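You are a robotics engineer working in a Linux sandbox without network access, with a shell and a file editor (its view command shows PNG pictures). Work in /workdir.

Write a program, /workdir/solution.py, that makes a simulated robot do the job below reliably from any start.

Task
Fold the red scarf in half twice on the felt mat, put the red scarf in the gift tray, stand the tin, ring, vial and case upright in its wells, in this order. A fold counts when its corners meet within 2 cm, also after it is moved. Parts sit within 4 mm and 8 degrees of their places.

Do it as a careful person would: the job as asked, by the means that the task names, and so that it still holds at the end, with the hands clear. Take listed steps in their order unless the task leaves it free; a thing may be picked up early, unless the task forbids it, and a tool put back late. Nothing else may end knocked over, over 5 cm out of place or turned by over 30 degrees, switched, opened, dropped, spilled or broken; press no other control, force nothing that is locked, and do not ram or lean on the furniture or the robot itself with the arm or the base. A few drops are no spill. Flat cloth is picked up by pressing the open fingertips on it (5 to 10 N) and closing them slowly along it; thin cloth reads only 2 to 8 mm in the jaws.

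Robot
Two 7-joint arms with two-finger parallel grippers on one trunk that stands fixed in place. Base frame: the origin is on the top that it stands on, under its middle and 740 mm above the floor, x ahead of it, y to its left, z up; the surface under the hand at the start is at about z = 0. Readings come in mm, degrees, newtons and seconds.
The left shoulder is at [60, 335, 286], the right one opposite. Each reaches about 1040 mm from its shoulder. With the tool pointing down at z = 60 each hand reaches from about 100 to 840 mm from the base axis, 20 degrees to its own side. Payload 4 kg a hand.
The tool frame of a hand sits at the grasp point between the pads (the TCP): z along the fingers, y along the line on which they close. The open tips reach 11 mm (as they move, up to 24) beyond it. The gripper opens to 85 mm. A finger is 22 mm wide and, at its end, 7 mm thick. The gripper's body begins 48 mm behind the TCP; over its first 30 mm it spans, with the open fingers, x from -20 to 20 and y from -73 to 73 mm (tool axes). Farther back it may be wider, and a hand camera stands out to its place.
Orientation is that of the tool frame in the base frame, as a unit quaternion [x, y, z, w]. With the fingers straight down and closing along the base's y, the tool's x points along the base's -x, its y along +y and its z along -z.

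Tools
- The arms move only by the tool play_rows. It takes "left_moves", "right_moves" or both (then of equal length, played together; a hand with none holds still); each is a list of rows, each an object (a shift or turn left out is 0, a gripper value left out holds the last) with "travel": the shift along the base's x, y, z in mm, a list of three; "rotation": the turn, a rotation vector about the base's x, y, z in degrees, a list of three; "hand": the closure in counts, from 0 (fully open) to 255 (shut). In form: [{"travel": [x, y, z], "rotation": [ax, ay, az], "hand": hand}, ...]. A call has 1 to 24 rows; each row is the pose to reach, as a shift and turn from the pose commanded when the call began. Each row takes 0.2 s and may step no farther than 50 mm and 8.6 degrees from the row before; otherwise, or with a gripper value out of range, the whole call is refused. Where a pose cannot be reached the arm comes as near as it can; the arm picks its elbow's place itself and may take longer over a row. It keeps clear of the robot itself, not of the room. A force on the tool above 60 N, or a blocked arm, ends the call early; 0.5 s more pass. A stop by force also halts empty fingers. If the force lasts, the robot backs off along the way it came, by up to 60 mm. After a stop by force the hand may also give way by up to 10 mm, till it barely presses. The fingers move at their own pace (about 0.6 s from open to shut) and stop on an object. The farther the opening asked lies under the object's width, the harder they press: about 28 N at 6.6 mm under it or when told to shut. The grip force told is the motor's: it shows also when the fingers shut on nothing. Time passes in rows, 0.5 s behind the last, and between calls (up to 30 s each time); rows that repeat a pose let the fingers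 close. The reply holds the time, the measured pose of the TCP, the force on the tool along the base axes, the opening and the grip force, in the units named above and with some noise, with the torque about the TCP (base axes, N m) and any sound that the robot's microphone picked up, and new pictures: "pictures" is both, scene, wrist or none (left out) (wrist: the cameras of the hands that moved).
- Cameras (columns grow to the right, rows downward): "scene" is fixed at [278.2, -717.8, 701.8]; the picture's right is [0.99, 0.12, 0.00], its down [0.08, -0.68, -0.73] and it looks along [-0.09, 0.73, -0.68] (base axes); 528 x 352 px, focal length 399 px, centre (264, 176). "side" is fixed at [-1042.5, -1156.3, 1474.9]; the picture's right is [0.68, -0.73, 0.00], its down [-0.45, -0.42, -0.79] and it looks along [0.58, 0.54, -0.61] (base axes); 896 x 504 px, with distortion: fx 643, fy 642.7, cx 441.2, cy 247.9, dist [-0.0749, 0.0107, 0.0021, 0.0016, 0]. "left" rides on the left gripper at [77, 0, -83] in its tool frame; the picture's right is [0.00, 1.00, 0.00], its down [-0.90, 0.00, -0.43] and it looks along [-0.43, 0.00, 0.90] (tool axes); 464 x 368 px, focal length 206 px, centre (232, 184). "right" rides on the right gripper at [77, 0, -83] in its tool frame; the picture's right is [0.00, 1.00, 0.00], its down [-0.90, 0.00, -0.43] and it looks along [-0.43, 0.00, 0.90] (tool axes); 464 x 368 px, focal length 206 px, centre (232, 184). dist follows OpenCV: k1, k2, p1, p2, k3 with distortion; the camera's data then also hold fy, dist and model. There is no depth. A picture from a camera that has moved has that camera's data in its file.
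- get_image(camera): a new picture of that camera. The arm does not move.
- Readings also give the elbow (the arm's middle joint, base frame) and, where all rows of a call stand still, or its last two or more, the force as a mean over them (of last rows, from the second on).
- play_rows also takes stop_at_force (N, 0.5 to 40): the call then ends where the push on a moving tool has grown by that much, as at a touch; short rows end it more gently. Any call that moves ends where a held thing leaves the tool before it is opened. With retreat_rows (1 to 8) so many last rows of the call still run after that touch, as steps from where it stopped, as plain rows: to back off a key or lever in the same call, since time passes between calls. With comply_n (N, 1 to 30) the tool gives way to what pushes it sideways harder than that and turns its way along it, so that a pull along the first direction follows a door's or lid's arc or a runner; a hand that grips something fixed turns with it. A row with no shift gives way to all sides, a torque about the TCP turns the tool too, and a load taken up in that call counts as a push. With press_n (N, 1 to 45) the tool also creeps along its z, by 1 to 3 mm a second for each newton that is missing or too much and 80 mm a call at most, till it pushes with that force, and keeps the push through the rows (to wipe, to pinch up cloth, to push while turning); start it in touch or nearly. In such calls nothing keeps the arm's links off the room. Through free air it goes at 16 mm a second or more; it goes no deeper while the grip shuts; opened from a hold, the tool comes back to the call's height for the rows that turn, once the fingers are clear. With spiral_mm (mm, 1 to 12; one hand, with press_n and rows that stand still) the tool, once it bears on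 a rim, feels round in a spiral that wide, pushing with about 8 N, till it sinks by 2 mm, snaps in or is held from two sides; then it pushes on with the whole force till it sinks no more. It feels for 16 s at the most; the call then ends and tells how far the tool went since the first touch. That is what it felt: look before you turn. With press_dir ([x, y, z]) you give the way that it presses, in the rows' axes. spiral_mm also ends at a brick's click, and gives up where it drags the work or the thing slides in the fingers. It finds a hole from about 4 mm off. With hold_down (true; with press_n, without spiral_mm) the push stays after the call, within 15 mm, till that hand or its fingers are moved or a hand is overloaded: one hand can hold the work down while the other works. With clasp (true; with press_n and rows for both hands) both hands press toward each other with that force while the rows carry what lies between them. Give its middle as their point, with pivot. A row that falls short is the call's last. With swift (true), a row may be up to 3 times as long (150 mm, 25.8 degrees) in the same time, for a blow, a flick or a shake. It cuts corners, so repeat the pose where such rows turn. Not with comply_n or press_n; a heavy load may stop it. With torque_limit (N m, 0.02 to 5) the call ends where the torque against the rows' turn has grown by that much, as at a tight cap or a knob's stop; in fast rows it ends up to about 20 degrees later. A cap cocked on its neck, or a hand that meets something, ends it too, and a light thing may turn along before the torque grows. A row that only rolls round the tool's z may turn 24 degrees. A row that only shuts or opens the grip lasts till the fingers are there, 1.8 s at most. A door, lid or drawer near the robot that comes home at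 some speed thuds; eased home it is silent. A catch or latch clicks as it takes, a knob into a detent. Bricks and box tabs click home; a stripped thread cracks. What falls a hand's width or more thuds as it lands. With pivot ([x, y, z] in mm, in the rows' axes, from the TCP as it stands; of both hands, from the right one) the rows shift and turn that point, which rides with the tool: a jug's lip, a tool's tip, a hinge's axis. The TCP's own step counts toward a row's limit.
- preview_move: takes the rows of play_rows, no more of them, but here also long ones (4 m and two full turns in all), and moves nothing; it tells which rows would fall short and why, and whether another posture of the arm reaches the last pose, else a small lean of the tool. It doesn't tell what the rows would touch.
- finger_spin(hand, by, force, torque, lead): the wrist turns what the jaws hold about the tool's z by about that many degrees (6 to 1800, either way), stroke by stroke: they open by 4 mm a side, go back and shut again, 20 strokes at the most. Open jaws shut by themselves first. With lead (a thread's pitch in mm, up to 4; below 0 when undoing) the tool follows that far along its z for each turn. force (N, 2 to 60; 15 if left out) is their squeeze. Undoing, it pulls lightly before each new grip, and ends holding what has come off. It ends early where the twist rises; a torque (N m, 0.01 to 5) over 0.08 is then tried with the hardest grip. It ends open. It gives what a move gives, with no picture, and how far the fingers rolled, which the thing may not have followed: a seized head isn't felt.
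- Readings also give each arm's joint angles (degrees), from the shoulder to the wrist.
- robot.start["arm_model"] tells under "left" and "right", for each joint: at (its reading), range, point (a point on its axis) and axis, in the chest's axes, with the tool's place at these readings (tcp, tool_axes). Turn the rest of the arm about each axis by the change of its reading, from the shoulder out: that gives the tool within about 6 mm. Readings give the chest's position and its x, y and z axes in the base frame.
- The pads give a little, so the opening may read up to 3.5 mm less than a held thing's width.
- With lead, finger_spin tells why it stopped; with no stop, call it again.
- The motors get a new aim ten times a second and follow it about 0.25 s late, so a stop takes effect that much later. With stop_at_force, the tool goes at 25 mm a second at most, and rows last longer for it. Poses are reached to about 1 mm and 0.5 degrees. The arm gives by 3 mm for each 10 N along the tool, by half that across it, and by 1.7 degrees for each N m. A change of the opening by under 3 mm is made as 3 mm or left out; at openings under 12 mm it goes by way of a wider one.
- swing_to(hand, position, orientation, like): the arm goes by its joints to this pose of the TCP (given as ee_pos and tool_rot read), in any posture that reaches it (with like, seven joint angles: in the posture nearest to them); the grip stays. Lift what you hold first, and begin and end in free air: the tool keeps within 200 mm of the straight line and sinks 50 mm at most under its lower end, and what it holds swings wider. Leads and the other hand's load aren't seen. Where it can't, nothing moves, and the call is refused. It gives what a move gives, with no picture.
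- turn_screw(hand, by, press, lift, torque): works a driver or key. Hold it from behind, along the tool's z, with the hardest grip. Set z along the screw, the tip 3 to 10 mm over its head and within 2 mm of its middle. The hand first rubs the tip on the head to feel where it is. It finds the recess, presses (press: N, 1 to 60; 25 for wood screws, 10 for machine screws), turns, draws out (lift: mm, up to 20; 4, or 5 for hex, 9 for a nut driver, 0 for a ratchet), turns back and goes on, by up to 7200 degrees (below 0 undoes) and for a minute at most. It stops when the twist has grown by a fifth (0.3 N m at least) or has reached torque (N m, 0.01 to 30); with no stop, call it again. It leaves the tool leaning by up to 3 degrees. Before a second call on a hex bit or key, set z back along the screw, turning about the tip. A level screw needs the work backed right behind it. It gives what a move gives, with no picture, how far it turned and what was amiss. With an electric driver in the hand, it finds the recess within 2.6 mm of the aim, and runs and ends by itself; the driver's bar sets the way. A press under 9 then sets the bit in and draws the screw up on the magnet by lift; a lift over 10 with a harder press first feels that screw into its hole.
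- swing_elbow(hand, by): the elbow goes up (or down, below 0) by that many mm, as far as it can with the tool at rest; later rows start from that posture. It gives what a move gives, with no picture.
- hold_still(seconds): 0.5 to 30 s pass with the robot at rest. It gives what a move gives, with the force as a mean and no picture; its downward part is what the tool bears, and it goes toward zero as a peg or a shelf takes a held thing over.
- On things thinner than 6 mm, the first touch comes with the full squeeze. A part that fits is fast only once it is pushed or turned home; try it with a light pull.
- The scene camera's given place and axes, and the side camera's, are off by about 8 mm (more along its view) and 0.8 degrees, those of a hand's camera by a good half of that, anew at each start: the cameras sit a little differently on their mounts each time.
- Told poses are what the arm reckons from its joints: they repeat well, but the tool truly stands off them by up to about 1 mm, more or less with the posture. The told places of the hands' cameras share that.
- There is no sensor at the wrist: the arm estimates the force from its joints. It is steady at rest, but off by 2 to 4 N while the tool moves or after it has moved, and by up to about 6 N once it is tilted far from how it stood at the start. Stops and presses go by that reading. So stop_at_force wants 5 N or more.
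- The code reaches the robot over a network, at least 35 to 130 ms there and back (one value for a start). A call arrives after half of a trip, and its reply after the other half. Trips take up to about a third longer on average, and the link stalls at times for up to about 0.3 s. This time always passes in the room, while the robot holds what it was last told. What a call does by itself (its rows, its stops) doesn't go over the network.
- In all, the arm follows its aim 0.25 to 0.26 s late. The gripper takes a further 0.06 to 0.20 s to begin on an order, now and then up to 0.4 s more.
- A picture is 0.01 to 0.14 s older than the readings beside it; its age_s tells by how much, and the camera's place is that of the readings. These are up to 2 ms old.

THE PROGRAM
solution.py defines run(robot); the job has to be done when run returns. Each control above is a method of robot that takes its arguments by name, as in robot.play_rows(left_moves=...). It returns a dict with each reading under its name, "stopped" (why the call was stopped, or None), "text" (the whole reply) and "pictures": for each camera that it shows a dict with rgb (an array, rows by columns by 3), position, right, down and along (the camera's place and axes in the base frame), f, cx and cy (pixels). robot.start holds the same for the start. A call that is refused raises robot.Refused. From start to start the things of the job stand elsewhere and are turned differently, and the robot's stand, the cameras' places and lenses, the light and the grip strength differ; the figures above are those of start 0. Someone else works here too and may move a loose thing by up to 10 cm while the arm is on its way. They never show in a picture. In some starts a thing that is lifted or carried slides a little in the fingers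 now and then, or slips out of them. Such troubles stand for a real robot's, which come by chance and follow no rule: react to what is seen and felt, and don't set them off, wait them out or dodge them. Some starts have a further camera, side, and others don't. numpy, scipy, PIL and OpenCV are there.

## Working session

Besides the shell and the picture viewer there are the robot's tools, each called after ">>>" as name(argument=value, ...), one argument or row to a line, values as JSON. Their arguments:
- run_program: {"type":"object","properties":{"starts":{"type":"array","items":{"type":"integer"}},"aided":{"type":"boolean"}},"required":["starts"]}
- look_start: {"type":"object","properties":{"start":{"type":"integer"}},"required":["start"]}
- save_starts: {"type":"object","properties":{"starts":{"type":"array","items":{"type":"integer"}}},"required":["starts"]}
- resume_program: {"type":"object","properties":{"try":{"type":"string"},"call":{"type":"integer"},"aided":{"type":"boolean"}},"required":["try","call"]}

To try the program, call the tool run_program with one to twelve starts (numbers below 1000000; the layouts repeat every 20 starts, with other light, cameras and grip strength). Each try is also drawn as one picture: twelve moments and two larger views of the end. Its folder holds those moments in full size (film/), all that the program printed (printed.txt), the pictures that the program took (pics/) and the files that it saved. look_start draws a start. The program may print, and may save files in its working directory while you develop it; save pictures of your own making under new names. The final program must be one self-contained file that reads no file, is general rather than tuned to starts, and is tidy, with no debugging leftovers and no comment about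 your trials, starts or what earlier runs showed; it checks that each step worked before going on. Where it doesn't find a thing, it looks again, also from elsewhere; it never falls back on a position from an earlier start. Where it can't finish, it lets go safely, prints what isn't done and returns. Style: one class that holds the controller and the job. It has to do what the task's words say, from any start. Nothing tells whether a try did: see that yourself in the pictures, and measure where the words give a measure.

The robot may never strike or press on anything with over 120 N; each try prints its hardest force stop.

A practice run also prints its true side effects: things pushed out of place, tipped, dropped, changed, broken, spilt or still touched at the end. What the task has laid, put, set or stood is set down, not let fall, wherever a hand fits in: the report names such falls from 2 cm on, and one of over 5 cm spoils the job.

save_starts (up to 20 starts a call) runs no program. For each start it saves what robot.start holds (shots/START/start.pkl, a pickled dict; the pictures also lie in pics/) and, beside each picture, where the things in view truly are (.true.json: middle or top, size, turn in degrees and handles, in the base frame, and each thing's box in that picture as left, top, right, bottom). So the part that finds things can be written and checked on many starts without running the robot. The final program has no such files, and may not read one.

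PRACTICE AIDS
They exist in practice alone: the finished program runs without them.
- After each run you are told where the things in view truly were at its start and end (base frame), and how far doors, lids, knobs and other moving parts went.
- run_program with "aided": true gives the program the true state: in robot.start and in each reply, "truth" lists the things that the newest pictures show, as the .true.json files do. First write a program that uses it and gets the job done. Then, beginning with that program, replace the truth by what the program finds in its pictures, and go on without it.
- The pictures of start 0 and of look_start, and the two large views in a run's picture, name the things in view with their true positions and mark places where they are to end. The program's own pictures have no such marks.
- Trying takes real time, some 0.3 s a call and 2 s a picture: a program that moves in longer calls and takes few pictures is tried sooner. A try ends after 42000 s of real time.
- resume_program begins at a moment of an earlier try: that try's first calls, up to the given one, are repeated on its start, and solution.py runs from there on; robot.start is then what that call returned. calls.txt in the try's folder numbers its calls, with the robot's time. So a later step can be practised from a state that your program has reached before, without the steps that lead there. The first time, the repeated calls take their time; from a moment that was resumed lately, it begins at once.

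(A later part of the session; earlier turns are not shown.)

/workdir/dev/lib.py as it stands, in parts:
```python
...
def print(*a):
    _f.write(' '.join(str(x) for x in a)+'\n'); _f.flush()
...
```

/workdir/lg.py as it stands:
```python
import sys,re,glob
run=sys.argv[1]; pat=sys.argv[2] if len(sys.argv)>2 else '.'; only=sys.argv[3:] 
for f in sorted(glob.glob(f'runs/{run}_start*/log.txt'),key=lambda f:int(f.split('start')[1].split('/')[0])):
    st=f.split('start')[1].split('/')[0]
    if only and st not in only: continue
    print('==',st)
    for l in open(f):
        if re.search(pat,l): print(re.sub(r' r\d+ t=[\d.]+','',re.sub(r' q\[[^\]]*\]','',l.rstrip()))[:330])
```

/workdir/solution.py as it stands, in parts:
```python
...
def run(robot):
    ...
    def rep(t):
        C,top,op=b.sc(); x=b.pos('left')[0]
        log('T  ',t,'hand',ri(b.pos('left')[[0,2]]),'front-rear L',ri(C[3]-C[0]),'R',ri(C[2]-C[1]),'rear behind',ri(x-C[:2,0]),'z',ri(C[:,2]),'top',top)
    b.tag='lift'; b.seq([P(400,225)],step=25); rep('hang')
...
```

>>> run_program(
  starts=[54,74,94,114,134,154,174,194,214,234,254,274],
  aided=true,
)

```text
start 54: the program ran to its end; ended at 46 s after 20 calls; force stops 0; side effects: neckerchief is still touched; picture: runs/009_start54/film.png
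truly, at the start (base frame, mm): red scarf middle [400.0, 53.0, 3.0], its own corners [[220.0, 233.0, 3.0], [220.0, -127.0, 3.0], [580.0, -127.0, 3.0], [580.0, 233.0, 3.0]], 100% lying open; felt mat top [460.0, 73.0, 3.0], turned 90.0 degrees; gift tray top [292.0, -337.0, 4.0], turned 90.0 degrees; hair pin tin middle [150.0, -597.0, 13.0], turned -50.0 degrees; wooden scarf ring middle [526.0, -609.0, 13.0], turned 136.0 degrees; glitter vial middle [460.0, -618.0, 21.0], turned 139.0 degrees; brooch case middle [389.0, -598.0, 15.0], turned -114.0 degrees; small wicker basket middle [496.0, -387.0, 20.0], turned -90.0 degrees; gift tray middle [292.0, -377.0, 15.0], turned -90.0 degrees; bare hair stick middle [232.0, -746.0, 22.0], turned -90.0 degrees; bare hair stick middle [232.0, -784.0, 22.0], turned -90.0 degrees; stick rest middle [210.0, -785.0, 11.0], turned -90.0 degrees; bare hair stick middle [232.0, -822.0, 22.0], turned -90.0 degrees
truly, at the end (base frame, mm): red scarf middle [293.0, 59.0, 123.0], its own corners [[250.0, 243.0, 68.0], [276.0, -109.0, 28.0], [276.0, -115.0, 32.0], [300.0, 242.0, 57.0]], 10% lying open; felt mat top [460.0, 73.0, 3.0], turned 90.0 degrees; gift tray top [292.0, -337.0, 4.0], turned 90.0 degrees; hair pin tin middle [150.0, -597.0, 13.0], turned -50.0 degrees; wooden scarf ring middle [526.0, -609.0, 13.0], turned 136.0 degrees; glitter vial middle [460.0, -618.0, 21.0], turned 139.0 degrees; brooch case middle [389.0, -598.0, 15.0], turned -114.0 degrees; folded teal t-shirt middle [345.0, 468.0, 31.0], turned -89.0 degrees; folded teal t-shirt middle [355.0, 472.0, 10.0], turned -91.0 degrees; gift tray middle [292.0, -377.0, 15.0], turned -90.0 degrees; small wicker basket middle [496.0, -387.0, 20.0],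 turned -90.0 degrees

start 74: the program ran to its end; ended at 21 s after 7 calls; force stops 0; side effects: neckerchief is still touched; picture: runs/009_start74/film.png
truly, at the start (base frame, mm): red scarf middle [400.0, 53.0, 3.0], its own corners [[220.0, 233.0, 3.0], [220.0, -127.0, 3.0], [580.0, -127.0, 3.0], [580.0, 233.0, 3.0]], 100% lying open; felt mat top [460.0, 73.0, 3.0], turned 90.0 degrees; gift tray top [292.0, -338.0, 4.0], turned 90.0 degrees; hair pin tin middle [150.0, -597.0, 13.0], turned -50.0 degrees; wooden scarf ring middle [526.0, -609.0, 13.0], turned 136.0 degrees; glitter vial middle [460.0, -618.0, 21.0], turned 139.0 degrees; brooch case middle [388.0, -598.0, 15.0], turned -114.0 degrees; small wicker basket middle [496.0, -387.0, 20.0], turned -90.0 degrees; gift tray middle [292.0, -378.0, 15.0], turned -90.0 degrees; bare hair stick middle [232.0, -747.0, 22.0], turned -90.0 degrees; bare hair stick middle [232.0, -785.0, 22.0], turned -90.0 degrees; stick rest middle [210.0, -785.0, 11.0], turned -90.0 degrees; hair stick pattern card middle [619.0, -945.0, 133.0], turned -90.0 degrees; bare hair stick middle [232.0, -823.0, 22.0], turned -90.0 degrees
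truly, at the end (base frame, mm): red scarf middle [394.0, 54.0, 3.0], its own corners [[272.0, 223.0, 3.0], [269.0, -114.0, 3.0], [528.0, -112.0, 3.0], [504.0, 239.0, 3.0]], 67% lying open; felt mat top [460.0, 73.0, 3.0], turned 90.0 degrees; gift tray top [292.0, -338.0, 4.0], turned 90.0 degrees; hair pin tin middle [150.0, -597.0, 13.0], turned -50.0 degrees; wooden scarf ring middle [526.0, -609.0, 13.0], turned 136.0 degrees; glitter vial middle [460.0, -618.0, 21.0], turned 139.0 degrees; brooch case middle [388.0, -598.0, 15.0], turned -114.0 degrees; folded teal t-shirt middle [345.0, 468.0, 31.0], turned -89.0 degrees; folded teal t-shirt middle [355.0, 472.0, 10.0], turned -91.0 degrees; small wicker basket middle [496.0, -387.0, 20.0], turned -90.0 degrees; gift tray middle [292.0, -378.0, 15.0], turned -90.0 degrees; wicker basket middle [645.0, 542.0, 45.0], turned -90.0 degrees; teal t-shirt middle [648.0, 552.0, 40.0], its own corners (two of the hem, then the upper outer ends) [[569.0, 547.0, 9.0], [641.0, 556.0, 9.0], [697.0, 453.0, 9.0], [593.0, 629.0, 9.0]], the middle of its top edge [732.0, 529.0, 13.0], 20% lying open

start 94: the program ran to its end; ended at 19 s after 7 calls; force stops 0; side effects: neckerchief is still touched; picture: runs/009_start94/film.png
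truly, at the start (base frame, mm): red scarf middle [400.0, 53.0, 3.0], its own corners [[220.0, 233.0, 3.0], [220.0, -127.0, 3.0], [580.0, -127.0, 3.0], [580.0, 233.0, 3.0]], 100% lying open; felt mat top [460.0, 73.0, 3.0], turned 90.0 degrees; gift tray top [292.0, -337.0, 4.0], turned 90.0 degrees; hair pin tin middle [150.0, -597.0, 13.0], turned -50.0 degrees; wooden scarf ring middle [526.0, -609.0, 13.0], turned 136.0 degrees; glitter vial middle [460.0, -618.0, 21.0], turned 139.0 degrees; brooch case middle [389.0, -598.0, 15.0], turned -114.0 degrees; gift tray middle [292.0, -377.0, 15.0], turned -90.0 degrees; small wicker basket middle [496.0, -387.0, 20.0], turned -90.0 degrees; bare hair stick middle [232.0, -746.0, 22.0], turned -90.0 degrees; bare hair stick middle [232.0, -784.0, 22.0], turned -90.0 degrees; stick rest middle [210.0, -785.0, 11.0], turned -90.0 degrees
truly, at the end (base frame, mm): red scarf middle [394.0, 53.0, 3.0], its own corners [[262.0, 234.0, 3.0], [264.0, -126.0, 3.0], [531.0, -123.0, 3.0], [528.0, 228.0, 3.0]], 75% lying open; felt mat top [460.0, 73.0, 3.0], turned 90.0 degrees; gift tray top [292.0, -337.0, 4.0], turned 90.0 degrees; hair pin tin middle [150.0, -597.0, 13.0], turned -50.0 degrees; wooden scarf ring middle [526.0, -609.0, 13.0], turned 136.0 degrees; glitter vial middle [460.0, -618.0, 21.0], turned 139.0 degrees; brooch case middle [389.0, -598.0, 15.0], turned -114.0 degrees; folded teal t-shirt middle [345.0, 468.0, 31.0], turned -89.0 degrees; folded teal t-shirt middle [355.0, 472.0, 10.0], turned -91.0 degrees; small wicker basket middle [496.0, -387.0, 20.0], turned -90.0 degrees; gift tray middle [292.0, -377.0, 15.0], turned -90.0 degrees; wicker basket middle [645.0, 543.0, 45.0], turned -90.0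 degrees; teal t-shirt middle [648.0, 552.0, 40.0], its own corners (two of the hem, then the upper outer ends) [[569.0, 547.0, 9.0], [641.0, 556.0, 9.0], [697.0, 454.0, 9.0], [593.0, 629.0, 9.0]], the middle of its top edge [732.0, 530.0, 13.0], 20% lying open

start 114: the program ran to its end; ended at 20 s after 7 calls; force stops 0; side effects: neckerchief is still touched; picture: runs/009_start114/film.png
truly, at the start (base frame, mm): red scarf middle [400.0, 53.0, 3.0], its own corners [[220.0, 233.0, 3.0], [220.0, -127.0, 3.0], [580.0, -127.0, 3.0], [580.0, 233.0, 3.0]], 100% lying open; felt mat top [460.0, 73.0, 3.0], turned 90.0 degrees; gift tray top [292.0, -337.0, 4.0], turned 90.0 degrees; hair pin tin middle [150.0, -597.0, 13.0], turned -50.0 degrees; wooden scarf ring middle [526.0, -609.0, 13.0], turned 136.0 degrees; glitter vial middle [460.0, -618.0, 21.0], turned 139.0 degrees; brooch case middle [389.0, -598.0, 15.0], turned -114.0 degrees; small wicker basket middle [496.0, -387.0, 20.0], turned -90.0 degrees; gift tray middle [292.0, -377.0, 15.0], turned -90.0 degrees; bare hair stick middle [232.0, -746.0, 22.0], turned -90.0 degrees; bare hair stick middle [232.0, -784.0, 22.0], turned -90.0 degrees; stick rest middle [210.0, -785.0, 11.0], turned -90.0 degrees
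truly, at the end (base frame, mm): red scarf middle [398.0, 53.0, 4.0], its own corners [[272.0, 229.0, 3.0], [274.0, -122.0, 3.0], [514.0, -121.0, 3.0], [528.0, 220.0, 3.0]], 67% lying open; felt mat top [460.0, 73.0, 3.0], turned 90.0 degrees; gift tray top [292.0, -337.0, 4.0], turned 90.0 degrees; hair pin tin middle [150.0, -597.0, 13.0], turned -50.0 degrees; wooden scarf ring middle [526.0, -609.0, 13.0], turned 136.0 degrees; glitter vial middle [460.0, -618.0, 21.0], turned 139.0 degrees; brooch case middle [389.0, -598.0, 15.0], turned -114.0 degrees; folded teal t-shirt middle [345.0, 468.0, 31.0], turned -89.0 degrees; folded teal t-shirt middle [355.0, 472.0, 10.0], turned -91.0 degrees; small wicker basket middle [496.0, -387.0, 20.0], turned -90.0 degrees; gift tray middle [292.0, -377.0, 15.0], turned -90.0 degrees; wicker basket middle [645.0, 543.0, 45.0], turned -90.0 degrees; teal t-shirt middle [648.0, 552.0, 40.0], its own corners (two of the hem, then the upper outer ends) [[569.0, 547.0, 9.0], [641.0, 556.0, 9.0], [697.0, 454.0, 9.0], [593.0, 629.0, 9.0]], the middle of its top edge [732.0, 530.0, 13.0], 20% lying open

start 134: the program ran to its end; ended at 49 s after 23 calls; force stops 0; side effects: neckerchief is still touched; picture: runs/009_start134/film.png
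truly, at the start (base frame, mm): red scarf middle [400.0, 53.0, 3.0], its own corners [[220.0, 233.0, 3.0], [220.0, -127.0, 3.0], [580.0, -127.0, 3.0], [580.0, 233.0, 3.0]], 100% lying open; felt mat top [460.0, 73.0, 3.0], turned 90.0 degrees; gift tray top [292.0, -338.0, 4.0], turned 90.0 degrees; hair pin tin middle [150.0, -597.0, 13.0], turned -50.0 degrees; wooden scarf ring middle [526.0, -609.0, 13.0], turned 136.0 degrees; glitter vial middle [460.0, -618.0, 21.0], turned 139.0 degrees; brooch case middle [388.0, -598.0, 15.0], turned -114.0 degrees; small wicker basket middle [496.0, -387.0, 20.0], turned -90.0 degrees; gift tray middle [292.0, -378.0, 15.0], turned -90.0 degrees; bare hair stick middle [232.0, -747.0, 22.0], turned -90.0 degrees; bare hair stick middle [232.0, -785.0, 22.0], turned -90.0 degrees; stick rest middle [210.0, -785.0, 11.0], turned -90.0 degrees; bare hair stick middle [232.0, -823.0, 22.0], turned -90.0 degrees
truly, at the end (base frame, mm): red scarf middle [297.0, 62.0, 125.0], its own corners [[264.0, 252.0, 65.0], [279.0, -101.0, 27.0], [276.0, -118.0, 40.0], [272.0, 236.0, 64.0]], 13% lying open; felt mat top [460.0, 73.0, 3.0], turned 90.0 degrees; gift tray top [292.0, -338.0, 4.0], turned 90.0 degrees; hair pin tin middle [150.0, -597.0, 13.0], turned -50.0 degrees; wooden scarf ring middle [526.0, -609.0, 13.0], turned 136.0 degrees; glitter vial middle [460.0, -618.0, 21.0], turned 139.0 degrees; brooch case middle [388.0, -598.0, 15.0], turned -114.0 degrees; folded teal t-shirt middle [345.0, 468.0, 31.0], turned -89.0 degrees; folded teal t-shirt middle [355.0, 472.0, 10.0], turned -91.0 degrees; gift tray middle [292.0, -378.0, 15.0], turned -90.0 degrees; small wicker basket middle [496.0, -387.0, 20.0],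 turned -90.0 degrees

start 154: the program ran to its end; ended at 22 s after 10 calls; force stops 0; side effects: neckerchief is still touched; picture: runs/009_start154/film.png
truly, at the start (base frame, mm): red scarf middle [400.0, 53.0, 3.0], its own corners [[220.0, 233.0, 3.0], [220.0, -127.0, 3.0], [580.0, -127.0, 3.0], [580.0, 233.0, 3.0]], 100% lying open; felt mat top [460.0, 73.0, 3.0], turned 90.0 degrees; gift tray top [292.0, -337.0, 4.0], turned 90.0 degrees; hair pin tin middle [150.0, -597.0, 13.0], turned -50.0 degrees; wooden scarf ring middle [526.0, -609.0, 13.0], turned 136.0 degrees; glitter vial middle [460.0, -618.0, 21.0], turned 139.0 degrees; brooch case middle [389.0, -598.0, 15.0], turned -114.0 degrees; small wicker basket middle [496.0, -387.0, 20.0], turned -90.0 degrees; gift tray middle [292.0, -377.0, 15.0], turned -90.0 degrees; bare hair stick middle [232.0, -746.0, 22.0], turned -90.0 degrees
truly, at the end (base frame, mm): red scarf middle [395.0, 56.0, 5.0], its own corners [[258.0, 243.0, 3.0], [255.0, -118.0, 3.0], [538.0, -129.0, 3.0], [536.0, 231.0, 3.0]], 81% lying open; felt mat top [460.0, 73.0, 3.0], turned 90.0 degrees; gift tray top [292.0, -337.0, 4.0], turned 90.0 degrees; hair pin tin middle [150.0, -597.0, 13.0], turned -50.0 degrees; wooden scarf ring middle [526.0, -609.0, 13.0], turned 136.0 degrees; glitter vial middle [460.0, -618.0, 21.0], turned 139.0 degrees; brooch case middle [389.0, -598.0, 15.0], turned -114.0 degrees; folded teal t-shirt middle [345.0, 468.0, 31.0], turned -89.0 degrees; folded teal t-shirt middle [355.0, 472.0, 10.0], turned -91.0 degrees; small wicker basket middle [496.0, -387.0, 20.0], turned -90.0 degrees; gift tray middle [292.0, -377.0, 15.0], turned -90.0 degrees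; wicker basket middle [645.0, 543.0, 45.0], turned -90.0 degrees; teal t-shirt middle [648.0, 552.0, 40.0], its own corners (two of the hem, then the upper outer ends) [[569.0, 547.0, 9.0], [641.0, 556.0, 9.0], [697.0, 454.0, 9.0], [593.0, 629.0, 9.0]], the middle of its top edge [732.0, 530.0, 13.0], 20% lying open

start 174: the program ran to its end; ended at 23 s after 10 calls; force stops 0; side effects: neckerchief is still touched; picture: runs/009_start174/film.png
truly, at the start (base frame, mm): red scarf middle [400.0, 53.0, 3.0], its own corners [[220.0, 233.0, 3.0], [220.0, -127.0, 3.0], [580.0, -127.0, 3.0], [580.0, 233.0, 3.0]], 100% lying open; felt mat top [460.0, 73.0, 3.0], turned 90.0 degrees; gift tray top [292.0, -338.0, 4.0], turned 90.0 degrees; hair pin tin middle [150.0, -597.0, 13.0], turned -50.0 degrees; wooden scarf ring middle [526.0, -609.0, 13.0], turned 136.0 degrees; glitter vial middle [460.0, -618.0, 21.0], turned 139.0 degrees; brooch case middle [388.0, -598.0, 15.0], turned -114.0 degrees; gift tray middle [292.0, -378.0, 15.0], turned -90.0 degrees; small wicker basket middle [496.0, -387.0, 20.0], turned -90.0 degrees; bare hair stick middle [232.0, -747.0, 22.0], turned -90.0 degrees; bare hair stick middle [232.0, -785.0, 22.0], turned -90.0 degrees
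truly, at the end (base frame, mm): red scarf middle [400.0, 50.0, 3.0], its own corners [[251.0, 234.0, 3.0], [251.0, -125.0, 3.0], [554.0, -132.0, 3.0], [547.0, 229.0, 3.0]], 87% lying open; felt mat top [460.0, 73.0, 3.0], turned 90.0 degrees; gift tray top [292.0, -338.0, 4.0], turned 90.0 degrees; hair pin tin middle [150.0, -597.0, 13.0], turned -50.0 degrees; wooden scarf ring middle [526.0, -609.0, 13.0], turned 136.0 degrees; glitter vial middle [460.0, -618.0, 21.0], turned 139.0 degrees; brooch case middle [388.0, -598.0, 15.0], turned -114.0 degrees; folded teal t-shirt middle [345.0, 468.0, 31.0], turned -89.0 degrees; folded teal t-shirt middle [355.0, 472.0, 10.0], turned -91.0 degrees; small wicker basket middle [496.0, -387.0, 20.0], turned -90.0 degrees; gift tray middle [292.0, -378.0, 15.0], turned -90.0 degrees; wicker basket middle [645.0, 542.0, 45.0], turned -90.0 degrees; teal t-shirt middle [648.0, 552.0, 40.0], its own corners (two of the hem, then the upper outer ends) [[569.0, 547.0, 9.0], [641.0, 556.0, 9.0], [697.0, 453.0, 9.0], [593.0, 629.0, 9.0]], the middle of its top edge [732.0, 529.0, 13.0], 20% lying open

start 194: the program ran to its end; ended at 55 s after 23 calls; force stops 0; side effects: neckerchief is still touched; picture: runs/009_start194/film.png
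truly, at the start (base frame, mm): red scarf middle [400.0, 53.0, 3.0], its own corners [[220.0, 233.0, 3.0], [220.0, -127.0, 3.0], [580.0, -127.0, 3.0], [580.0, 233.0, 3.0]], 100% lying open; felt mat top [460.0, 73.0, 3.0], turned 90.0 degrees; gift tray top [292.0, -337.0, 4.0], turned 90.0 degrees; hair pin tin middle [150.0, -597.0, 13.0], turned -50.0 degrees; wooden scarf ring middle [526.0, -609.0, 13.0], turned 136.0 degrees; glitter vial middle [460.0, -618.0, 21.0], turned 139.0 degrees; brooch case middle [389.0, -598.0, 15.0], turned -114.0 degrees; small wicker basket middle [496.0, -387.0, 20.0], turned -90.0 degrees; gift tray middle [292.0, -377.0, 15.0], turned -90.0 degrees; bare hair stick middle [232.0, -746.0, 22.0], turned -90.0 degrees; bare hair stick middle [232.0, -784.0, 22.0], turned -90.0 degrees; stick rest middle [210.0, -785.0, 11.0], turned -90.0 degrees; bare hair stick middle [232.0, -822.0, 22.0], turned -90.0 degrees; hair stick pattern card middle [619.0, -945.0, 133.0], turned -90.0 degrees
truly, at the end (base frame, mm): red scarf middle [292.0, 56.0, 129.0], its own corners [[308.0, 245.0, 73.0], [281.0, -110.0, 44.0], [306.0, -122.0, 39.0], [310.0, 234.0, 74.0]], 11% lying open; felt mat top [460.0, 73.0, 3.0], turned 90.0 degrees; gift tray top [292.0, -337.0, 4.0], turned 90.0 degrees; hair pin tin middle [150.0, -597.0, 13.0], turned -50.0 degrees; wooden scarf ring middle [526.0, -609.0, 13.0], turned 136.0 degrees; glitter vial middle [460.0, -618.0, 21.0], turned 139.0 degrees; brooch case middle [389.0, -598.0, 15.0], turned -114.0 degrees; folded teal t-shirt middle [345.0, 468.0, 31.0], turned -89.0 degrees; folded teal t-shirt middle [355.0, 472.0, 10.0], turned -91.0 degrees; gift tray middle [292.0, -377.0, 15.0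], turned -90.0 degrees; small wicker basket middle [496.0, -387.0, 20.0], turned -90.0 degrees

start 214: the program ran to its end; ended at 21 s after 7 calls; force stops 0; side effects: neckerchief is still touched; picture: runs/009_start214/film.png
truly, at the start (base frame, mm): red scarf middle [400.0, 53.0, 3.0], its own corners [[220.0, 233.0, 3.0], [220.0, -127.0, 3.0], [580.0, -127.0, 3.0], [580.0, 233.0, 3.0]], 100% lying open; felt mat top [460.0, 73.0, 3.0], turned 90.0 degrees; gift tray top [292.0, -337.0, 4.0], turned 90.0 degrees; hair pin tin middle [150.0, -597.0, 13.0], turned -50.0 degrees; wooden scarf ring middle [526.0, -609.0, 13.0], turned 136.0 degrees; glitter vial middle [460.0, -618.0, 21.0], turned 139.0 degrees; brooch case middle [389.0, -598.0, 15.0], turned -114.0 degrees; small wicker basket middle [496.0, -387.0, 20.0], turned -90.0 degrees; gift tray middle [292.0, -377.0, 15.0], turned -90.0 degrees; bare hair stick middle [232.0, -746.0, 22.0], turned -90.0 degrees; bare hair stick middle [232.0, -784.0, 22.0], turned -90.0 degrees; stick rest middle [210.0, -785.0, 11.0], turned -90.0 degrees; bare hair stick middle [232.0, -822.0, 22.0], turned -90.0 degrees; hair stick pattern card middle [619.0, -945.0, 133.0], turned -90.0 degrees
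truly, at the end (base frame, mm): red scarf middle [401.0, 53.0, 3.0], its own corners [[255.0, 240.0, 3.0], [255.0, -120.0, 3.0], [548.0, -134.0, 3.0], [548.0, 227.0, 3.0]], 83% lying open; felt mat top [460.0, 73.0, 3.0], turned 90.0 degrees; gift tray top [292.0, -337.0, 4.0], turned 90.0 degrees; hair pin tin middle [150.0, -597.0, 13.0], turned -50.0 degrees; wooden scarf ring middle [526.0, -609.0, 13.0], turned 136.0 degrees; glitter vial middle [460.0, -618.0, 21.0], turned 139.0 degrees; brooch case middle [389.0, -598.0, 15.0], turned -114.0 degrees; folded teal t-shirt middle [345.0, 468.0, 31.0], turned -89.0 degrees; folded teal t-shirt middle [355.0, 472.0, 10.0], turned -91.0 degrees; small wicker basket middle [496.0, -387.0, 20.0], turned -90.0 degrees; gift tray middle [292.0, -377.0, 15.0], turned -90.0 degrees; wicker basket middle [645.0, 543.0, 45.0], turned -90.0 degrees; teal t-shirt middle [648.0, 552.0, 40.0], its own corners (two of the hem, then the upper outer ends) [[569.0, 547.0, 9.0], [641.0, 556.0, 9.0], [697.0, 454.0, 9.0], [593.0, 629.0, 9.0]], the middle of its top edge [732.0, 530.0, 13.0], 20% lying open

start 234: the program ran to its end; ended at 18 s after 7 calls; force stops 0; side effects: neckerchief is still touched; picture: runs/009_start234/film.png
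truly, at the start (base frame, mm): red scarf middle [400.0, 53.0, 3.0], its own corners [[220.0, 233.0, 3.0], [220.0, -127.0, 3.0], [580.0, -127.0, 3.0], [580.0, 233.0, 3.0]], 100% lying open; felt mat top [460.0, 73.0, 3.0], turned 90.0 degrees; gift tray top [292.0, -337.0, 4.0], turned 90.0 degrees; hair pin tin middle [150.0, -597.0, 13.0], turned -50.0 degrees; wooden scarf ring middle [526.0, -609.0, 13.0], turned 136.0 degrees; glitter vial middle [460.0, -618.0, 21.0], turned 139.0 degrees; brooch case middle [389.0, -598.0, 15.0], turned -114.0 degrees; small wicker basket middle [496.0, -387.0, 20.0], turned -90.0 degrees; gift tray middle [292.0, -377.0, 15.0], turned -90.0 degrees; bare hair stick middle [232.0, -746.0, 22.0], turned -90.0 degrees; bare hair stick middle [232.0, -784.0, 22.0], turned -90.0 degrees; stick rest middle [210.0, -785.0, 11.0], turned -90.0 degrees; bare hair stick middle [232.0, -822.0, 22.0], turned -90.0 degrees
truly, at the end (base frame, mm): red scarf middle [399.0, 52.0, 3.0], its own corners [[248.0, 242.0, 3.0], [246.0, -117.0, 3.0], [551.0, -138.0, 3.0], [557.0, 222.0, 3.0]], 88% lying open; felt mat top [460.0, 73.0, 3.0], turned 90.0 degrees; gift tray top [292.0, -337.0, 4.0], turned 90.0 degrees; hair pin tin middle [150.0, -597.0, 13.0], turned -50.0 degrees; wooden scarf ring middle [526.0, -609.0, 13.0], turned 136.0 degrees; glitter vial middle [460.0, -618.0, 21.0], turned 139.0 degrees; brooch case middle [389.0, -598.0, 15.0], turned -114.0 degrees; folded teal t-shirt middle [345.0, 468.0, 31.0], turned -89.0 degrees; folded teal t-shirt middle [355.0, 472.0, 10.0], turned -91.0 degrees; small wicker basket middle [496.0, -387.0, 20.0], turned -90.0 degrees; gift tray middle [292.0, -377.0, 15.0], turned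 -90.0 degrees; wicker basket middle [645.0, 543.0, 45.0], turned -90.0 degrees; teal t-shirt middle [648.0, 552.0, 40.0], its own corners (two of the hem, then the upper outer ends) [[569.0, 547.0, 9.0], [641.0, 556.0, 9.0], [697.0, 454.0, 9.0], [593.0, 629.0, 9.0]], the middle of its top edge [732.0, 530.0, 13.0], 20% lying open

start 254: the program ran to its end; ended at 16 s after 7 calls; force stops 0; side effects: neckerchief is still touched; picture: runs/009_start254/film.png
truly, at the start (base frame, mm): red scarf middle [400.0, 53.0, 3.0], its own corners [[220.0, 233.0, 3.0], [220.0, -127.0, 3.0], [580.0, -127.0, 3.0], [580.0, 233.0, 3.0]], 100% lying open; felt mat top [460.0, 73.0, 3.0], turned 90.0 degrees; gift tray top [292.0, -338.0, 4.0], turned 90.0 degrees; hair pin tin middle [150.0, -597.0, 13.0], turned -50.0 degrees; wooden scarf ring middle [526.0, -609.0, 13.0], turned 136.0 degrees; glitter vial middle [460.0, -618.0, 21.0], turned 139.0 degrees; brooch case middle [388.0, -598.0, 15.0], turned -114.0 degrees; bare hair stick middle [232.0, -747.0, 22.0], turned -90.0 degrees; bare hair stick middle [232.0, -785.0, 22.0], turned -90.0 degrees; bare hair stick middle [232.0, -823.0, 22.0], turned -90.0 degrees; stick rest middle [210.0, -785.0, 11.0], turned -90.0 degrees; small wicker basket middle [496.0, -387.0, 20.0], turned -90.0 degrees; gift tray middle [292.0, -378.0, 15.0], turned -90.0 degrees; hair stick pattern card middle [619.0, -945.0, 133.0], turned -90.0 degrees
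truly, at the end (base frame, mm): red scarf middle [397.0, 52.0, 3.0], its own corners [[249.0, 238.0, 3.0], [253.0, -122.0, 3.0], [546.0, -135.0, 3.0], [548.0, 225.0, 3.0]], 84% lying open; felt mat top [460.0, 73.0, 3.0], turned 90.0 degrees; gift tray top [292.0, -338.0, 4.0], turned 90.0 degrees; hair pin tin middle [150.0, -597.0, 13.0], turned -50.0 degrees; wooden scarf ring middle [526.0, -609.0, 13.0], turned 136.0 degrees; glitter vial middle [460.0, -618.0, 21.0], turned 139.0 degrees; brooch case middle [388.0, -598.0, 15.0], turned -114.0 degrees; folded teal t-shirt middle [345.0, 468.0, 31.0], turned -89.0 degrees; folded teal t-shirt middle [355.0, 472.0, 10.0], turned -91.0 degrees; small wicker basket middle [496.0, -387.0, 20.0], turned -90.0 degrees; gift tray middle [292.0, -378.0, 15.0], turned -90.0 degrees; wicker basket middle [645.0, 542.0, 45.0], turned -90.0 degrees; teal t-shirt middle [648.0, 552.0, 40.0], its own corners (two of the hem, then the upper outer ends) [[569.0, 547.0, 9.0], [641.0, 556.0, 9.0], [697.0, 453.0, 9.0], [593.0, 629.0, 9.0]], the middle of its top edge [732.0, 529.0, 13.0], 20% lying open

start 274: the program ran to its end; ended at 20 s after 7 calls; force stops 0; side effects: neckerchief is still touched; picture: runs/009_start274/film.png
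truly, at the start (base frame, mm): red scarf middle [400.0, 53.0, 3.0], its own corners [[220.0, 233.0, 3.0], [220.0, -127.0, 3.0], [580.0, -127.0, 3.0], [580.0, 233.0, 3.0]], 100% lying open; felt mat top [460.0, 73.0, 3.0], turned 90.0 degrees; gift tray top [292.0, -338.0, 4.0], turned 90.0 degrees; hair pin tin middle [150.0, -597.0, 13.0], turned -50.0 degrees; wooden scarf ring middle [526.0, -609.0, 13.0], turned 136.0 degrees; glitter vial middle [460.0, -618.0, 21.0], turned 139.0 degrees; brooch case middle [388.0, -598.0, 15.0], turned -114.0 degrees; bare hair stick middle [232.0, -747.0, 22.0], turned -90.0 degrees; bare hair stick middle [232.0, -785.0, 22.0], turned -90.0 degrees; stick rest middle [210.0, -785.0, 11.0], turned -90.0 degrees; bare hair stick middle [232.0, -823.0, 22.0], turned -90.0 degrees; pearl bead middle [210.0, -930.0, 11.0], turned -90.0 degrees; spacer bead middle [160.0, -930.0, 8.0], turned -90.0 degrees; pearl bead middle [260.0, -930.0, 11.0], turned -90.0 degrees; gift tray middle [292.0, -378.0, 15.0], turned -90.0 degrees
truly, at the end (base frame, mm): red scarf middle [403.0, 55.0, 3.0], its own corners [[270.0, 238.0, 3.0], [262.0, -122.0, 3.0], [537.0, -127.0, 3.0], [546.0, 231.0, 3.0]], 79% lying open; felt mat top [460.0, 73.0, 3.0], turned 90.0 degrees; gift tray top [292.0, -338.0, 4.0], turned 90.0 degrees; hair pin tin middle [150.0, -597.0, 13.0], turned -50.0 degrees; wooden scarf ring middle [526.0, -609.0, 13.0], turned 136.0 degrees; glitter vial middle [460.0, -618.0, 21.0], turned 139.0 degrees; brooch case middle [388.0, -598.0, 15.0], turned -114.0 degrees; folded teal t-shirt middle [345.0, 468.0, 31.0], turned -89.0 degrees; folded teal t-shirt middle [355.0, 472.0, 10.0], turned -91.0 degrees; small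 wicker basket middle [496.0, -387.0, 20.0], turned -90.0 degrees; gift tray middle [292.0, -378.0, 15.0], turned -90.0 degrees; wicker basket middle [645.0, 542.0, 45.0], turned -90.0 degrees; teal t-shirt middle [648.0, 552.0, 40.0], its own corners (two of the hem, then the upper outer ends) [[569.0, 547.0, 9.0], [641.0, 556.0, 9.0], [697.0, 453.0, 9.0], [593.0, 629.0, 9.0]], the middle of its top edge [732.0, 529.0, 13.0], 20% lying open
```

```bash
cd /workdir; cat runs/009_start*/log.txt | grep '^T' | sed -e 's/front-rear//' -e 's/rear behind/rb/'; python3 lg.py 009 '^\[(3|4|5|6|7) ' 74 214 | sed -e 's/ F\[/F[/g'; grep -h "reach\|stopped" runs/009_start*/log.txt | sed -e 's/.*op[0-9.]*//' | cut -c1-160 | sort | uniq -c
```

```text
T 114 tw 75 -20 0 t1 3.0 top 19.0 W 1.5 0.0
T 134 pre 60 45 0 t1 21.0 top 25.0 W 1.6 1.6
T   hang hand [399,221]  L [2,-17,-5] R [16,-15,7] rb [12,5] z [58,49,56,53] top 214.0
T   hang hand [250,224]  L [1,-16,-5] R [22,-14,5] rb [28,23] z [63,55,60,58] top 217.0
T   45 hand [440,36]  L [-2,-16,0] R [12,-16,0] rb [138,146] z [3,3,3,3] top 27.0
T    drag30 hand [471,36]  L [-1,-16,0] R [12,-16,1] rb [139,147] z [3,3,4,3] top 27.0
T    drag70 hand [510,36]  L [-1,-16,0] R [12,-16,1] rb [138,146] z [3,3,4,3] top 27.0
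T   hang hand [250,225]  L [4,-16,-6] R [-3,-16,10] rb [39,41] z [68,58,68,62] top 218.0
T   shallow hand [519,35]  L [-3,-16,0] R [11,-16,0] rb [136,145] z [3,3,3,3] top 27.0
T    drag30 hand [550,37]  L [-2,-17,0] R [11,-16,0] rb [136,147] z [3,3,3,3] top 28.0
T    drag70 hand [591,36]  L [-2,-16,0] R [11,-16,0] rb [137,147] z [3,3,3,3] top 27.0
T   hang hand [269,225]  L [5,-16,1] R [-3,-15,14] rb [10,32] z [67,60,74,68] top 219.0
T   roll hand [269,224]  L [6,-16,0] R [-3,-15,13] rb [12,15] z [68,45,58,68] top 217.0
T    drag30 hand [275,222]  L [6,-16,0] R [-3,-16,13] rb [16,11] z [67,36,49,67] top 214.0
T    drag70 hand [281,218]  L [8,-16,-1] R [-3,-17,13] rb [17,3] z [65,27,40,64] top 210.0
T 154 pre 60 45 -12 t1 18.0 top 33.0 W 1.6 0.0
T 174 pre 48 30 -12 t1 3.0 top 3.0 W 0.0 0.0
T 194 pre 75 30 0 t1 26.0 top 30.0 W 1.6 1.9
T   hang hand [398,221]  L [17,-11,-5] R [47,-11,5] rb [9,9] z [62,56,61,57] top 222.0
T   hang hand [250,224]  L [-2,-10,-5] R [45,-12,0] rb [-11,23] z [66,61,61,61] top 226.0
T   45 hand [440,36]  L [4,-10,-1] R [29,-12,-12] rb [122,131] z [4,15,3,3] top 37.0
T    drag30 hand [470,37]  L [-3,-10,0] R [24,-10,-19] rb [134,130] z [3,22,3,3] top 38.0
T    drag70 hand [510,36]  L [-5,-10,0] R [-12,-12,-17] rb [132,128] z [3,20,3,3] top 37.0
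T   hang hand [250,224]  L [4,-10,-4] R [28,-10,-12] rb [2,30] z [70,74,62,66] top 226.0
T   shallow hand [520,36]  L [-4,-11,0] R [-11,-13,-17] rb [133,129] z [3,20,3,3] top 38.0
T    drag30 hand [550,36]  L [-4,-10,0] R [-11,-13,-17] rb [133,129] z [3,20,3,3] top 37.0
T    drag70 hand [590,36]  L [-4,-10,0] R [-12,-13,-17] rb [132,129] z [3,20,3,3] top 37.0
T   hang hand [270,225]  L [5,-11,1] R [32,-13,-11] rb [-22,36] z [75,77,66,76] top 227.0
T   roll hand [271,226]  L [3,-11,2] R [30,-12,-6] rb [-28,11] z [76,60,54,78] top 227.0
T    drag30 hand [273,225]  L [2,-10,1] R [26,-12,-5] rb [-27,-3] z [76,51,46,77] top 226.0
T    drag70 hand [279,220]  L [2,-11,2] R [25,-12,-6] rb [-28,-1] z [72,44,38,74] top 222.0
T 214 bias 60 12 0 t1 3.0 top 3.0 W 0.0 0.0
T 234 bias 48 22 -12 t1 3.0 top 14.0 W 0.0 1.5
T 254 bias 60 12 -12 t1 3.0 top 16.0 W 1.6 0.0
T 274 tw 60 15 0 t1 3.0 top 3.0 W 0.0 0.0
T 54 tw 60 -15 0 t1 3.0 top 16.0 W 1.5 1.5
T   hang hand [400,222]  L [40,-4,-10] R [37,-8,0] rb [32,30] z [61,54,54,51] top 210.0
T   hang hand [250,224]  L [33,-4,-12] R [0,-6,3] rb [38,35] z [65,57,60,53] top 212.0
T   45 hand [440,36]  L [-3,-5,-1] R [3,-5,-1] rb [139,145] z [4,4,3,3] top 24.0
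T    drag30 hand [470,36]  L [-3,-5,-1] R [4,-6,-1] rb [139,146] z [4,4,3,3] top 24.0
T    drag70 hand [510,36]  L [-3,-5,-1] R [3,-6,-1] rb [139,145] z [4,4,3,3] top 24.0
T   hang hand [251,225]  L [16,-4,-10] R [0,-5,3] rb [49,40] z [69,59,62,59] top 213.0
T   shallow hand [520,36]  L [-2,-5,-1] R [3,-5,-1] rb [139,145] z [4,4,3,3] top 24.0
T    drag30 hand [550,36]  L [-2,-5,-1] R [3,-5,-1] rb [140,144] z [4,4,3,3] top 24.0
T    drag70 hand [590,36]  L [-2,-5,-1] R [3,-5,-1] rb [140,146] z [4,4,3,3] top 24.0
T   hang hand [269,226]  L [20,-6,-12] R [0,-6,4] rb [30,46] z [73,64,68,61] top 216.0
T   roll hand [270,226]  L [21,-4,-10] R [-1,-7,5] rb [26,14] z [72,46,51,62] top 216.0
T    drag30 hand [272,223]  L [22,-3,-9] R [-1,-6,4] rb [22,4] z [69,37,41,60] top 214.0
T    drag70 hand [278,221]  L [50,-1,-11] R [-1,-6,4] rb [28,0] z [68,28,32,57] top 211.0
T 74 tw 60 -25 -12 t1 3.0 top 16.0 W 1.5 0.0
T 94 tw 48 -25 -12 t1 3.0 top 3.0 W 0.0 0.0
== 74
[3 down ] l[388,214,23]F[2,2,3] w60.4 g0 r[388,-110,24]F[0,0,0] w60.4 g0 S[[220,233,3],[220,-127,3],[580,-127,3],[580,233,3]] top3 op1.0
[4 press ] l[388,215,23]F[0,2,7] w60.4 g1 r[389,-110,23]F[0,-1,8] w60.8 g1 S[[220,233,3],[220,-127,3],[580,-127,3],[580,233,3]] top3 op1.0
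[5 close ] l[388,215,24]F[0,0,11] w52.1 g4 r[390,-107,24]F[1,1,7] w52.8 g1 S[[245,231,3],[244,-102,3],[561,-125,3],[530,227,3]] top3 op0.81
[6 close ] l[388,215,28]F[0,0,7] w6.8 g0 r[390,-108,28]F[-1,4,8] w6.8 g1 S[[270,224,3],[264,-113,3],[536,-110,3],[506,241,3]] top17 op0.68
[7 shut ] l[388,215,28]F[0,0,6] w1.5 g29 r[390,-108,28]F[1,3,6] w0.0 g16 S[[272,223,3],[269,-114,3],[528,-112,3],[504,239,3]] top16 op0.67
== 214
[3 down ] l[400,215,23]F[2,1,0] w60.4 g0 r[399,-110,23]F[-1,0,0] w60.0 g0 S[[220,233,3],[220,-127,3],[580,-127,3],[580,233,3]] top3 op1.0
[4 press ] l[400,215,23]F[0,2,9] w61.2 g2 r[400,-110,23]F[-1,-2,9] w61.2 g1 S[[220,233,3],[220,-127,3],[580,-127,3],[580,233,3]] top3 op1.0
[5 close ] l[400,214,26]F[0,0,10] w45.2 g3 r[400,-109,26]F[-1,-1,9] w44.8 g4 S[[228,235,3],[228,-125,3],[573,-128,3],[573,232,3]] top3 op0.97
[6 close ] l[401,214,28]F[-1,0,10] w7.6 g2 r[399,-109,28]F[-2,-1,8] w7.6 g2 S[[247,238,3],[246,-122,3],[554,-132,3],[554,228,3]] top3 op0.88
[7 shut ] l[401,214,28]F[1,0,10] w0.0 g7 r[401,-108,28]F[0,-1,9] w0.0 g7 S[[255,240,3],[255,-120,3],[548,-134,3],[548,227,3]] top3 op0.83
      1  left hand out of reach, approached as far as the arm can: row 1 (row 1: joint 4 at its end (1 is at the shoulder); short by 12.0 mm and 0.0 degrees)
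      1  left hand out of reach, approached as far as the arm can: row 1 (row 1: joint 4 at its end (1 is at the shoulder); short by 13.0 mm and 0.0 degrees)
      3  left hand out of reach, approached as far as the arm can: row 1 (row 1: joint 4 at its end (1 is at the shoulder); short by 13.0 mm and 1.0 degrees)
      1  left hand out of reach, approached as far as the arm can: row 1 (row 1: joint 4 at its end (1 is at the shoulder); short by 7.0 mm and 0.0 degrees)
      3  left hand out of reach, approached as far as the arm can: row 1 (row 1: joint 4 at its end (1 is at the shoulder); short by 8.0 mm and 0.0 degrees)
      2  left hand out of reach, approached as far as the arm can: row 14 (row 14: joint 4 at its end (1 is at the shoulder); short by 19.0 mm and 3.0 degrees)
      1  left hand out of reach, approached as far as the arm can: row 14 (row 14: joint 4 at its end (1 is at the shoulder); short by 20.0 mm and 3.0 degrees)
      3 ped in row 1 (left hand): the held thing left the tool; the commanded pose is now the measured one
      1 ped in row 1 (right hand): the held thing left the tool; the commanded pose is now the measured one
      1 ped in row 3 (right hand): the held thing left the tool; the commanded pose is now the measured one
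      1 ped in row 4 (left hand): the held thing left the tool; the commanded pose is now the measured one
```

```bash
cd /workdir
cat > dev/sim2.py <<'E'
import mujoco, numpy as np, time, sys
def build(n=16,eq='true',young=3e3,poisson=0.0,thick=8e-4,el='bend',mass=0.025,dt=0.002,rad=0.0004,mu_mat=0.5,mu_f=1.5,esolref='0.004 1',esolimp='0.95 0.99 0.001',csolref='0.004 1',csolimp='0.995 0.999 0.001',damp=0.0,selfc='none',box=0,solver='CG',it=100,cone='pyramidal',imp=1,vd=0):
    s=0.36/(n-1)
    edge=f'<edge equality="{eq}" solref="{esolref}" solimp="{esolimp}" damping="{damp}"/>' if eq!='none' else ''
    ela=f'<elasticity young="{young}" poisson="{poisson}" thickness="{thick}" elastic2d="{el}"/>' if young else ''
    hands=''; act=''; C=f'solref="{csolref}" solimp="{csolimp}"'
    for h in 'lr':
        hands+=f'''<body name="{h}" gravcomp="1"><inertial pos="0 0 0" mass="1" diaginertia=".01 .01 .01"/>
        <joint name="{h}x" type="slide" axis="1 0 0"/><joint name="{h}y" type="slide" axis="0 1 0"/><joint name="{h}z" type="slide" axis="0 0 1"/>
        <joint name="{h}yaw" axis="0 0 1"/><joint name="{h}pit" axis="0 1 0"/><joint name="{h}rol" axis="1 0 0"/>
        <body gravcomp="1"><joint name="{h}a" type="slide" axis="1 0 0" armature=".3"/><geom type="box" size=".0035 .011 .019" pos=".0035 0 .019" mass=".02" friction="{mu_f}" contype="2" conaffinity="1" priority="2" {C}/></body>
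        <body gravcomp="1"><joint name="{h}b" type="slide" axis="-1 0 0" armature=".3"/><geom type="box" size=".0035 .011 .019" pos="-.0035 0 .019" mass=".02" friction="{mu_f}" contype="2" conaffinity="1" priority="2" {C}/></body></body>'''
        for j,kp,kv in(('x',6000,150),('y',6000,150),('z',3300,110),('yaw',35,1.2),('pit',35,1.2),('rol',35,1.2),('a',8000,100),('b',8000,100)):
            act+=f'<position joint="{h}{j}" kp="{kp}" kv="{kv}"/>'
    g='type="box" size=".3 .3 .01" pos="0 0 -.01"' if box else 'type="plane" size="2 2 .1"'
    xml=f'''<mujoco><option timestep="{dt}" integrator="implicitfast" solver="{solver}" iterations="{it}" tolerance="1e-8" jacobian="sparse" cone="{cone}" impratio="{imp}"/><size memory="200M"/>
    <worldbody><geom {g} friction="{mu_mat}" priority="1" {C}/>{hands}
    <flexcomp name="c" type="grid" dim="2" count="{n} {n} 1" spacing="{s} {s} {s}" pos="0 0 {rad}" radius="{rad}" mass="{mass}">{edge}{ela}<contact selfcollide="{selfc}" friction="0.8" internal="false" {C}/></flexcomp>
    </worldbody><actuator>{act}</actuator></mujoco>'''
    m=mujoco.MjModel.from_xml_string(xml); m.dof_damping[16:]=vd; return m
class Sim:
    def __init__(s,**k):
        s.m=build(**k); s.d=mujoco.MjData(s.m); s.n=k.get('n',16)
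    def put(s,u):
        s.u=np.array(u,float); s.d.qpos[:16]=s.u.ravel(); s.d.qvel[:16]=0; s.d.ctrl[:]=s.u.ravel(); mujoco.mj_forward(s.m,s.d)
    def go(s,u,T):
        u=np.array(u,float); n=int(T/s.m.opt.timestep)
        for i in range(n):
            s.d.ctrl[:]=(s.u+(u-s.u)*(i+1)/n).ravel(); mujoco.mj_step(s.m,s.d)
        s.u=u
    def V(s): return s.d.flexvert_xpos.reshape(s.n,s.n,3)*1000
    def corners(s): v=s.V(); return str(np.round([v[0,-1],v[0,0],v[-1,0],v[-1,-1]]).astype(int).tolist()).replace(' ','')
    def top(s): return round(s.V()[...,2].max())
    def w(s): return np.round([s.d.qpos[6:8].sum()*1e3,s.d.qpos[14:16].sum()*1e3],1)
def U(x,y,z,yaw,w,pit=0,rol=0): return [x/1e3,y/1e3,z/1e3,np.radians(yaw),np.radians(pit),np.radians(rol),w/2e3,w/2e3]
def trial(s,x,y,a,w,F=8):
    z=0.8-F/3.3
    f=lambda z,w:[U(x,y,z,a,w),U(x,-y,z,a,w)]
    s.put(f(3,w)); s.go(f(z,w),.3); s.go(f(z,w-16),.5); t1=s.top(); s.go(f(z,4),(w-20)/40); t2=s.top(); c=s.corners(); s.go(f(z,-5),.15); W=s.w(); s.go(f(40,-5),.3)
    return f't1 {t1} t2 {t2} W {W} lift {s.top()} {c} ncon {s.d.ncon}'
if __name__=='__main__':
    k=eval('dict(%s)'%sys.argv[1]); print(k); t=time.time()
    for a in [(0,162,0,45),(0,162,0,60),(0,147,45,60),(0,147,-45,60)]: print('  ',a,trial(Sim(**k),*a),flush=True)
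    print('  time',round(time.time()-t))
E
cd dev; (timeout 280 python3 sim2.py "" > /tmp/a 2>&1; timeout 280 python3 sim2.py "box=1" >> /tmp/a 2>&1) & (timeout 280 python3 sim2.py "young=3e5" > /tmp/b 2>&1;  timeout 280 python3 sim2.py "csolimp='0.9999 0.9999 0.001',esolref='0.01 1'" >> /tmp/b 2>&1); wait; cat /tmp/a /tmp/b
```

```text
{}
   (0, 162, 0, 45) t1 21 t2 24 W [-3.4 -3.3] lift 39 [[-147,165,5],[-189,-170,0],[148,-150,0],[166,187,0]] ncon 64
   (0, 162, 0, 60) t1 22 t2 16 W [-3.4 -1.7] lift 40 [[-148,186,12],[-191,-167,0],[138,-169,16],[207,151,0]] ncon 54
   (0, 147, 45, 60) t1 11 t2 40 W [-3.7 -3.7] lift 82 [[-165,164,0],[-154,-196,0],[128,-137,0],[192,148,2]] ncon 49
   (0, 147, -45, 60) t1 17 t2 29 W [-3.7 -3.6] lift 51 [[-176,159,0],[-157,-153,0],[165,-187,0],[184,171,0]] ncon 48
  time 9
{'box': 1}
   (0, 162, 0, 45) t1 21 t2 49 W [-3.2 -3.4] lift 116 [[-166,154,3],[-180,-181,0],[143,-137,49],[170,187,0]] ncon 50
   (0, 162, 0, 60) t1 35 t2 40 W [-2.6 -3.5] lift 40 [[-127,127,17],[-183,-188,3],[95,-143,10],[188,151,0]] ncon 53
   (0, 147, 45, 60) t1 25 t2 45 W [-3.6 -3.7] lift 41 [[-137,170,1],[-173,-165,1],[114,-92,9],[187,171,43]] ncon 55
   (0, 147, -45, 60) t1 19 t2 23 W [-3.7 -3.6] lift 53 [[-188,153,0],[-154,-206,0],[140,-137,1],[160,187,0]] ncon 58
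  time 10
{'young': 300000.0}
   (0, 162, 0, 45) t1 7 t2 14 W [-3.4 -3.3] lift 38 [[-170,185,1],[-188,-173,14],[80,-94,0],[190,164,0]] ncon 35
   (0, 162, 0, 60) t1 18 t2 26 W [-3.4 -3.3] lift 40 [[-190,173,0],[-171,-186,0],[129,-164,16],[171,176,4]] ncon 67
   (0, 147, 45, 60) t1 18 t2 41 W [-3.6 -3.3] lift 41 [[-177,175,6],[-164,-184,1],[189,-165,1],[165,177,41]] ncon 52
   (0, 147, -45, 60) t1 8 t2 18 W [-3.7 -3.7] lift 52 [[-166,167,6],[-164,-188,0],[172,-185,2],[192,174,6]] ncon 57
  time 9
WARNING: Nan, Inf or huge value in QACC at DOF 159. The simulation is unstable. Time = 0.0480.

{'csolimp': '0.9999 0.9999 0.001', 'esolref': '0.01 1'}
   (0, 162, 0, 45) t1 23736915 t2 133482397 W [-3.4 -3.4] lift 214176120 [[3526744,-31293288,133276449],[3697021,-30314040,132861911],[4362348,-29506247,132962806],[3990931,-30392933,133482397]] ncon 0
WARNING: Nan, Inf or huge value in QACC at DOF 528. The simulation is unstable. Time = 0.0520.

   (0, 162, 0, 60) t1 3099254 t2 7508205 W [-3.4 -3.3] lift 9475480 [[540933,-1849106,7465773],[528114,-1857543,7486101],[532705,-1867244,7508205],[545167,-1860594,7487931]] ncon 0
WARNING: Nan, Inf or huge value in QACC at DOF 601. The simulation is unstable. Time = 0.0460.

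   (0, 147, 45, 60) t1 386423684 t2 1346487354 W [-3.7 -3.6] lift 1779661810 [[-21959176,-29695648,1346487354],[-22130612,-30982636,1338905828],[-17245894,-31946542,1333184274],[-17220900,-30420055,1340611114]] ncon 0
WARNING: Nan, Inf or huge value in QACC at DOF 39. The simulation is unstable. Time = 0.0520.

   (0, 147, -45, 60) t1 69741726 t2 173485143 W [-3.6 -3.6] lift 220604674 [[19559397,-7516055,173205089],[19068874,-7897432,173133953],[18453463,-8085033,173458616],[19024319,-7659945,173485143]] ncon 0
  time 6
```

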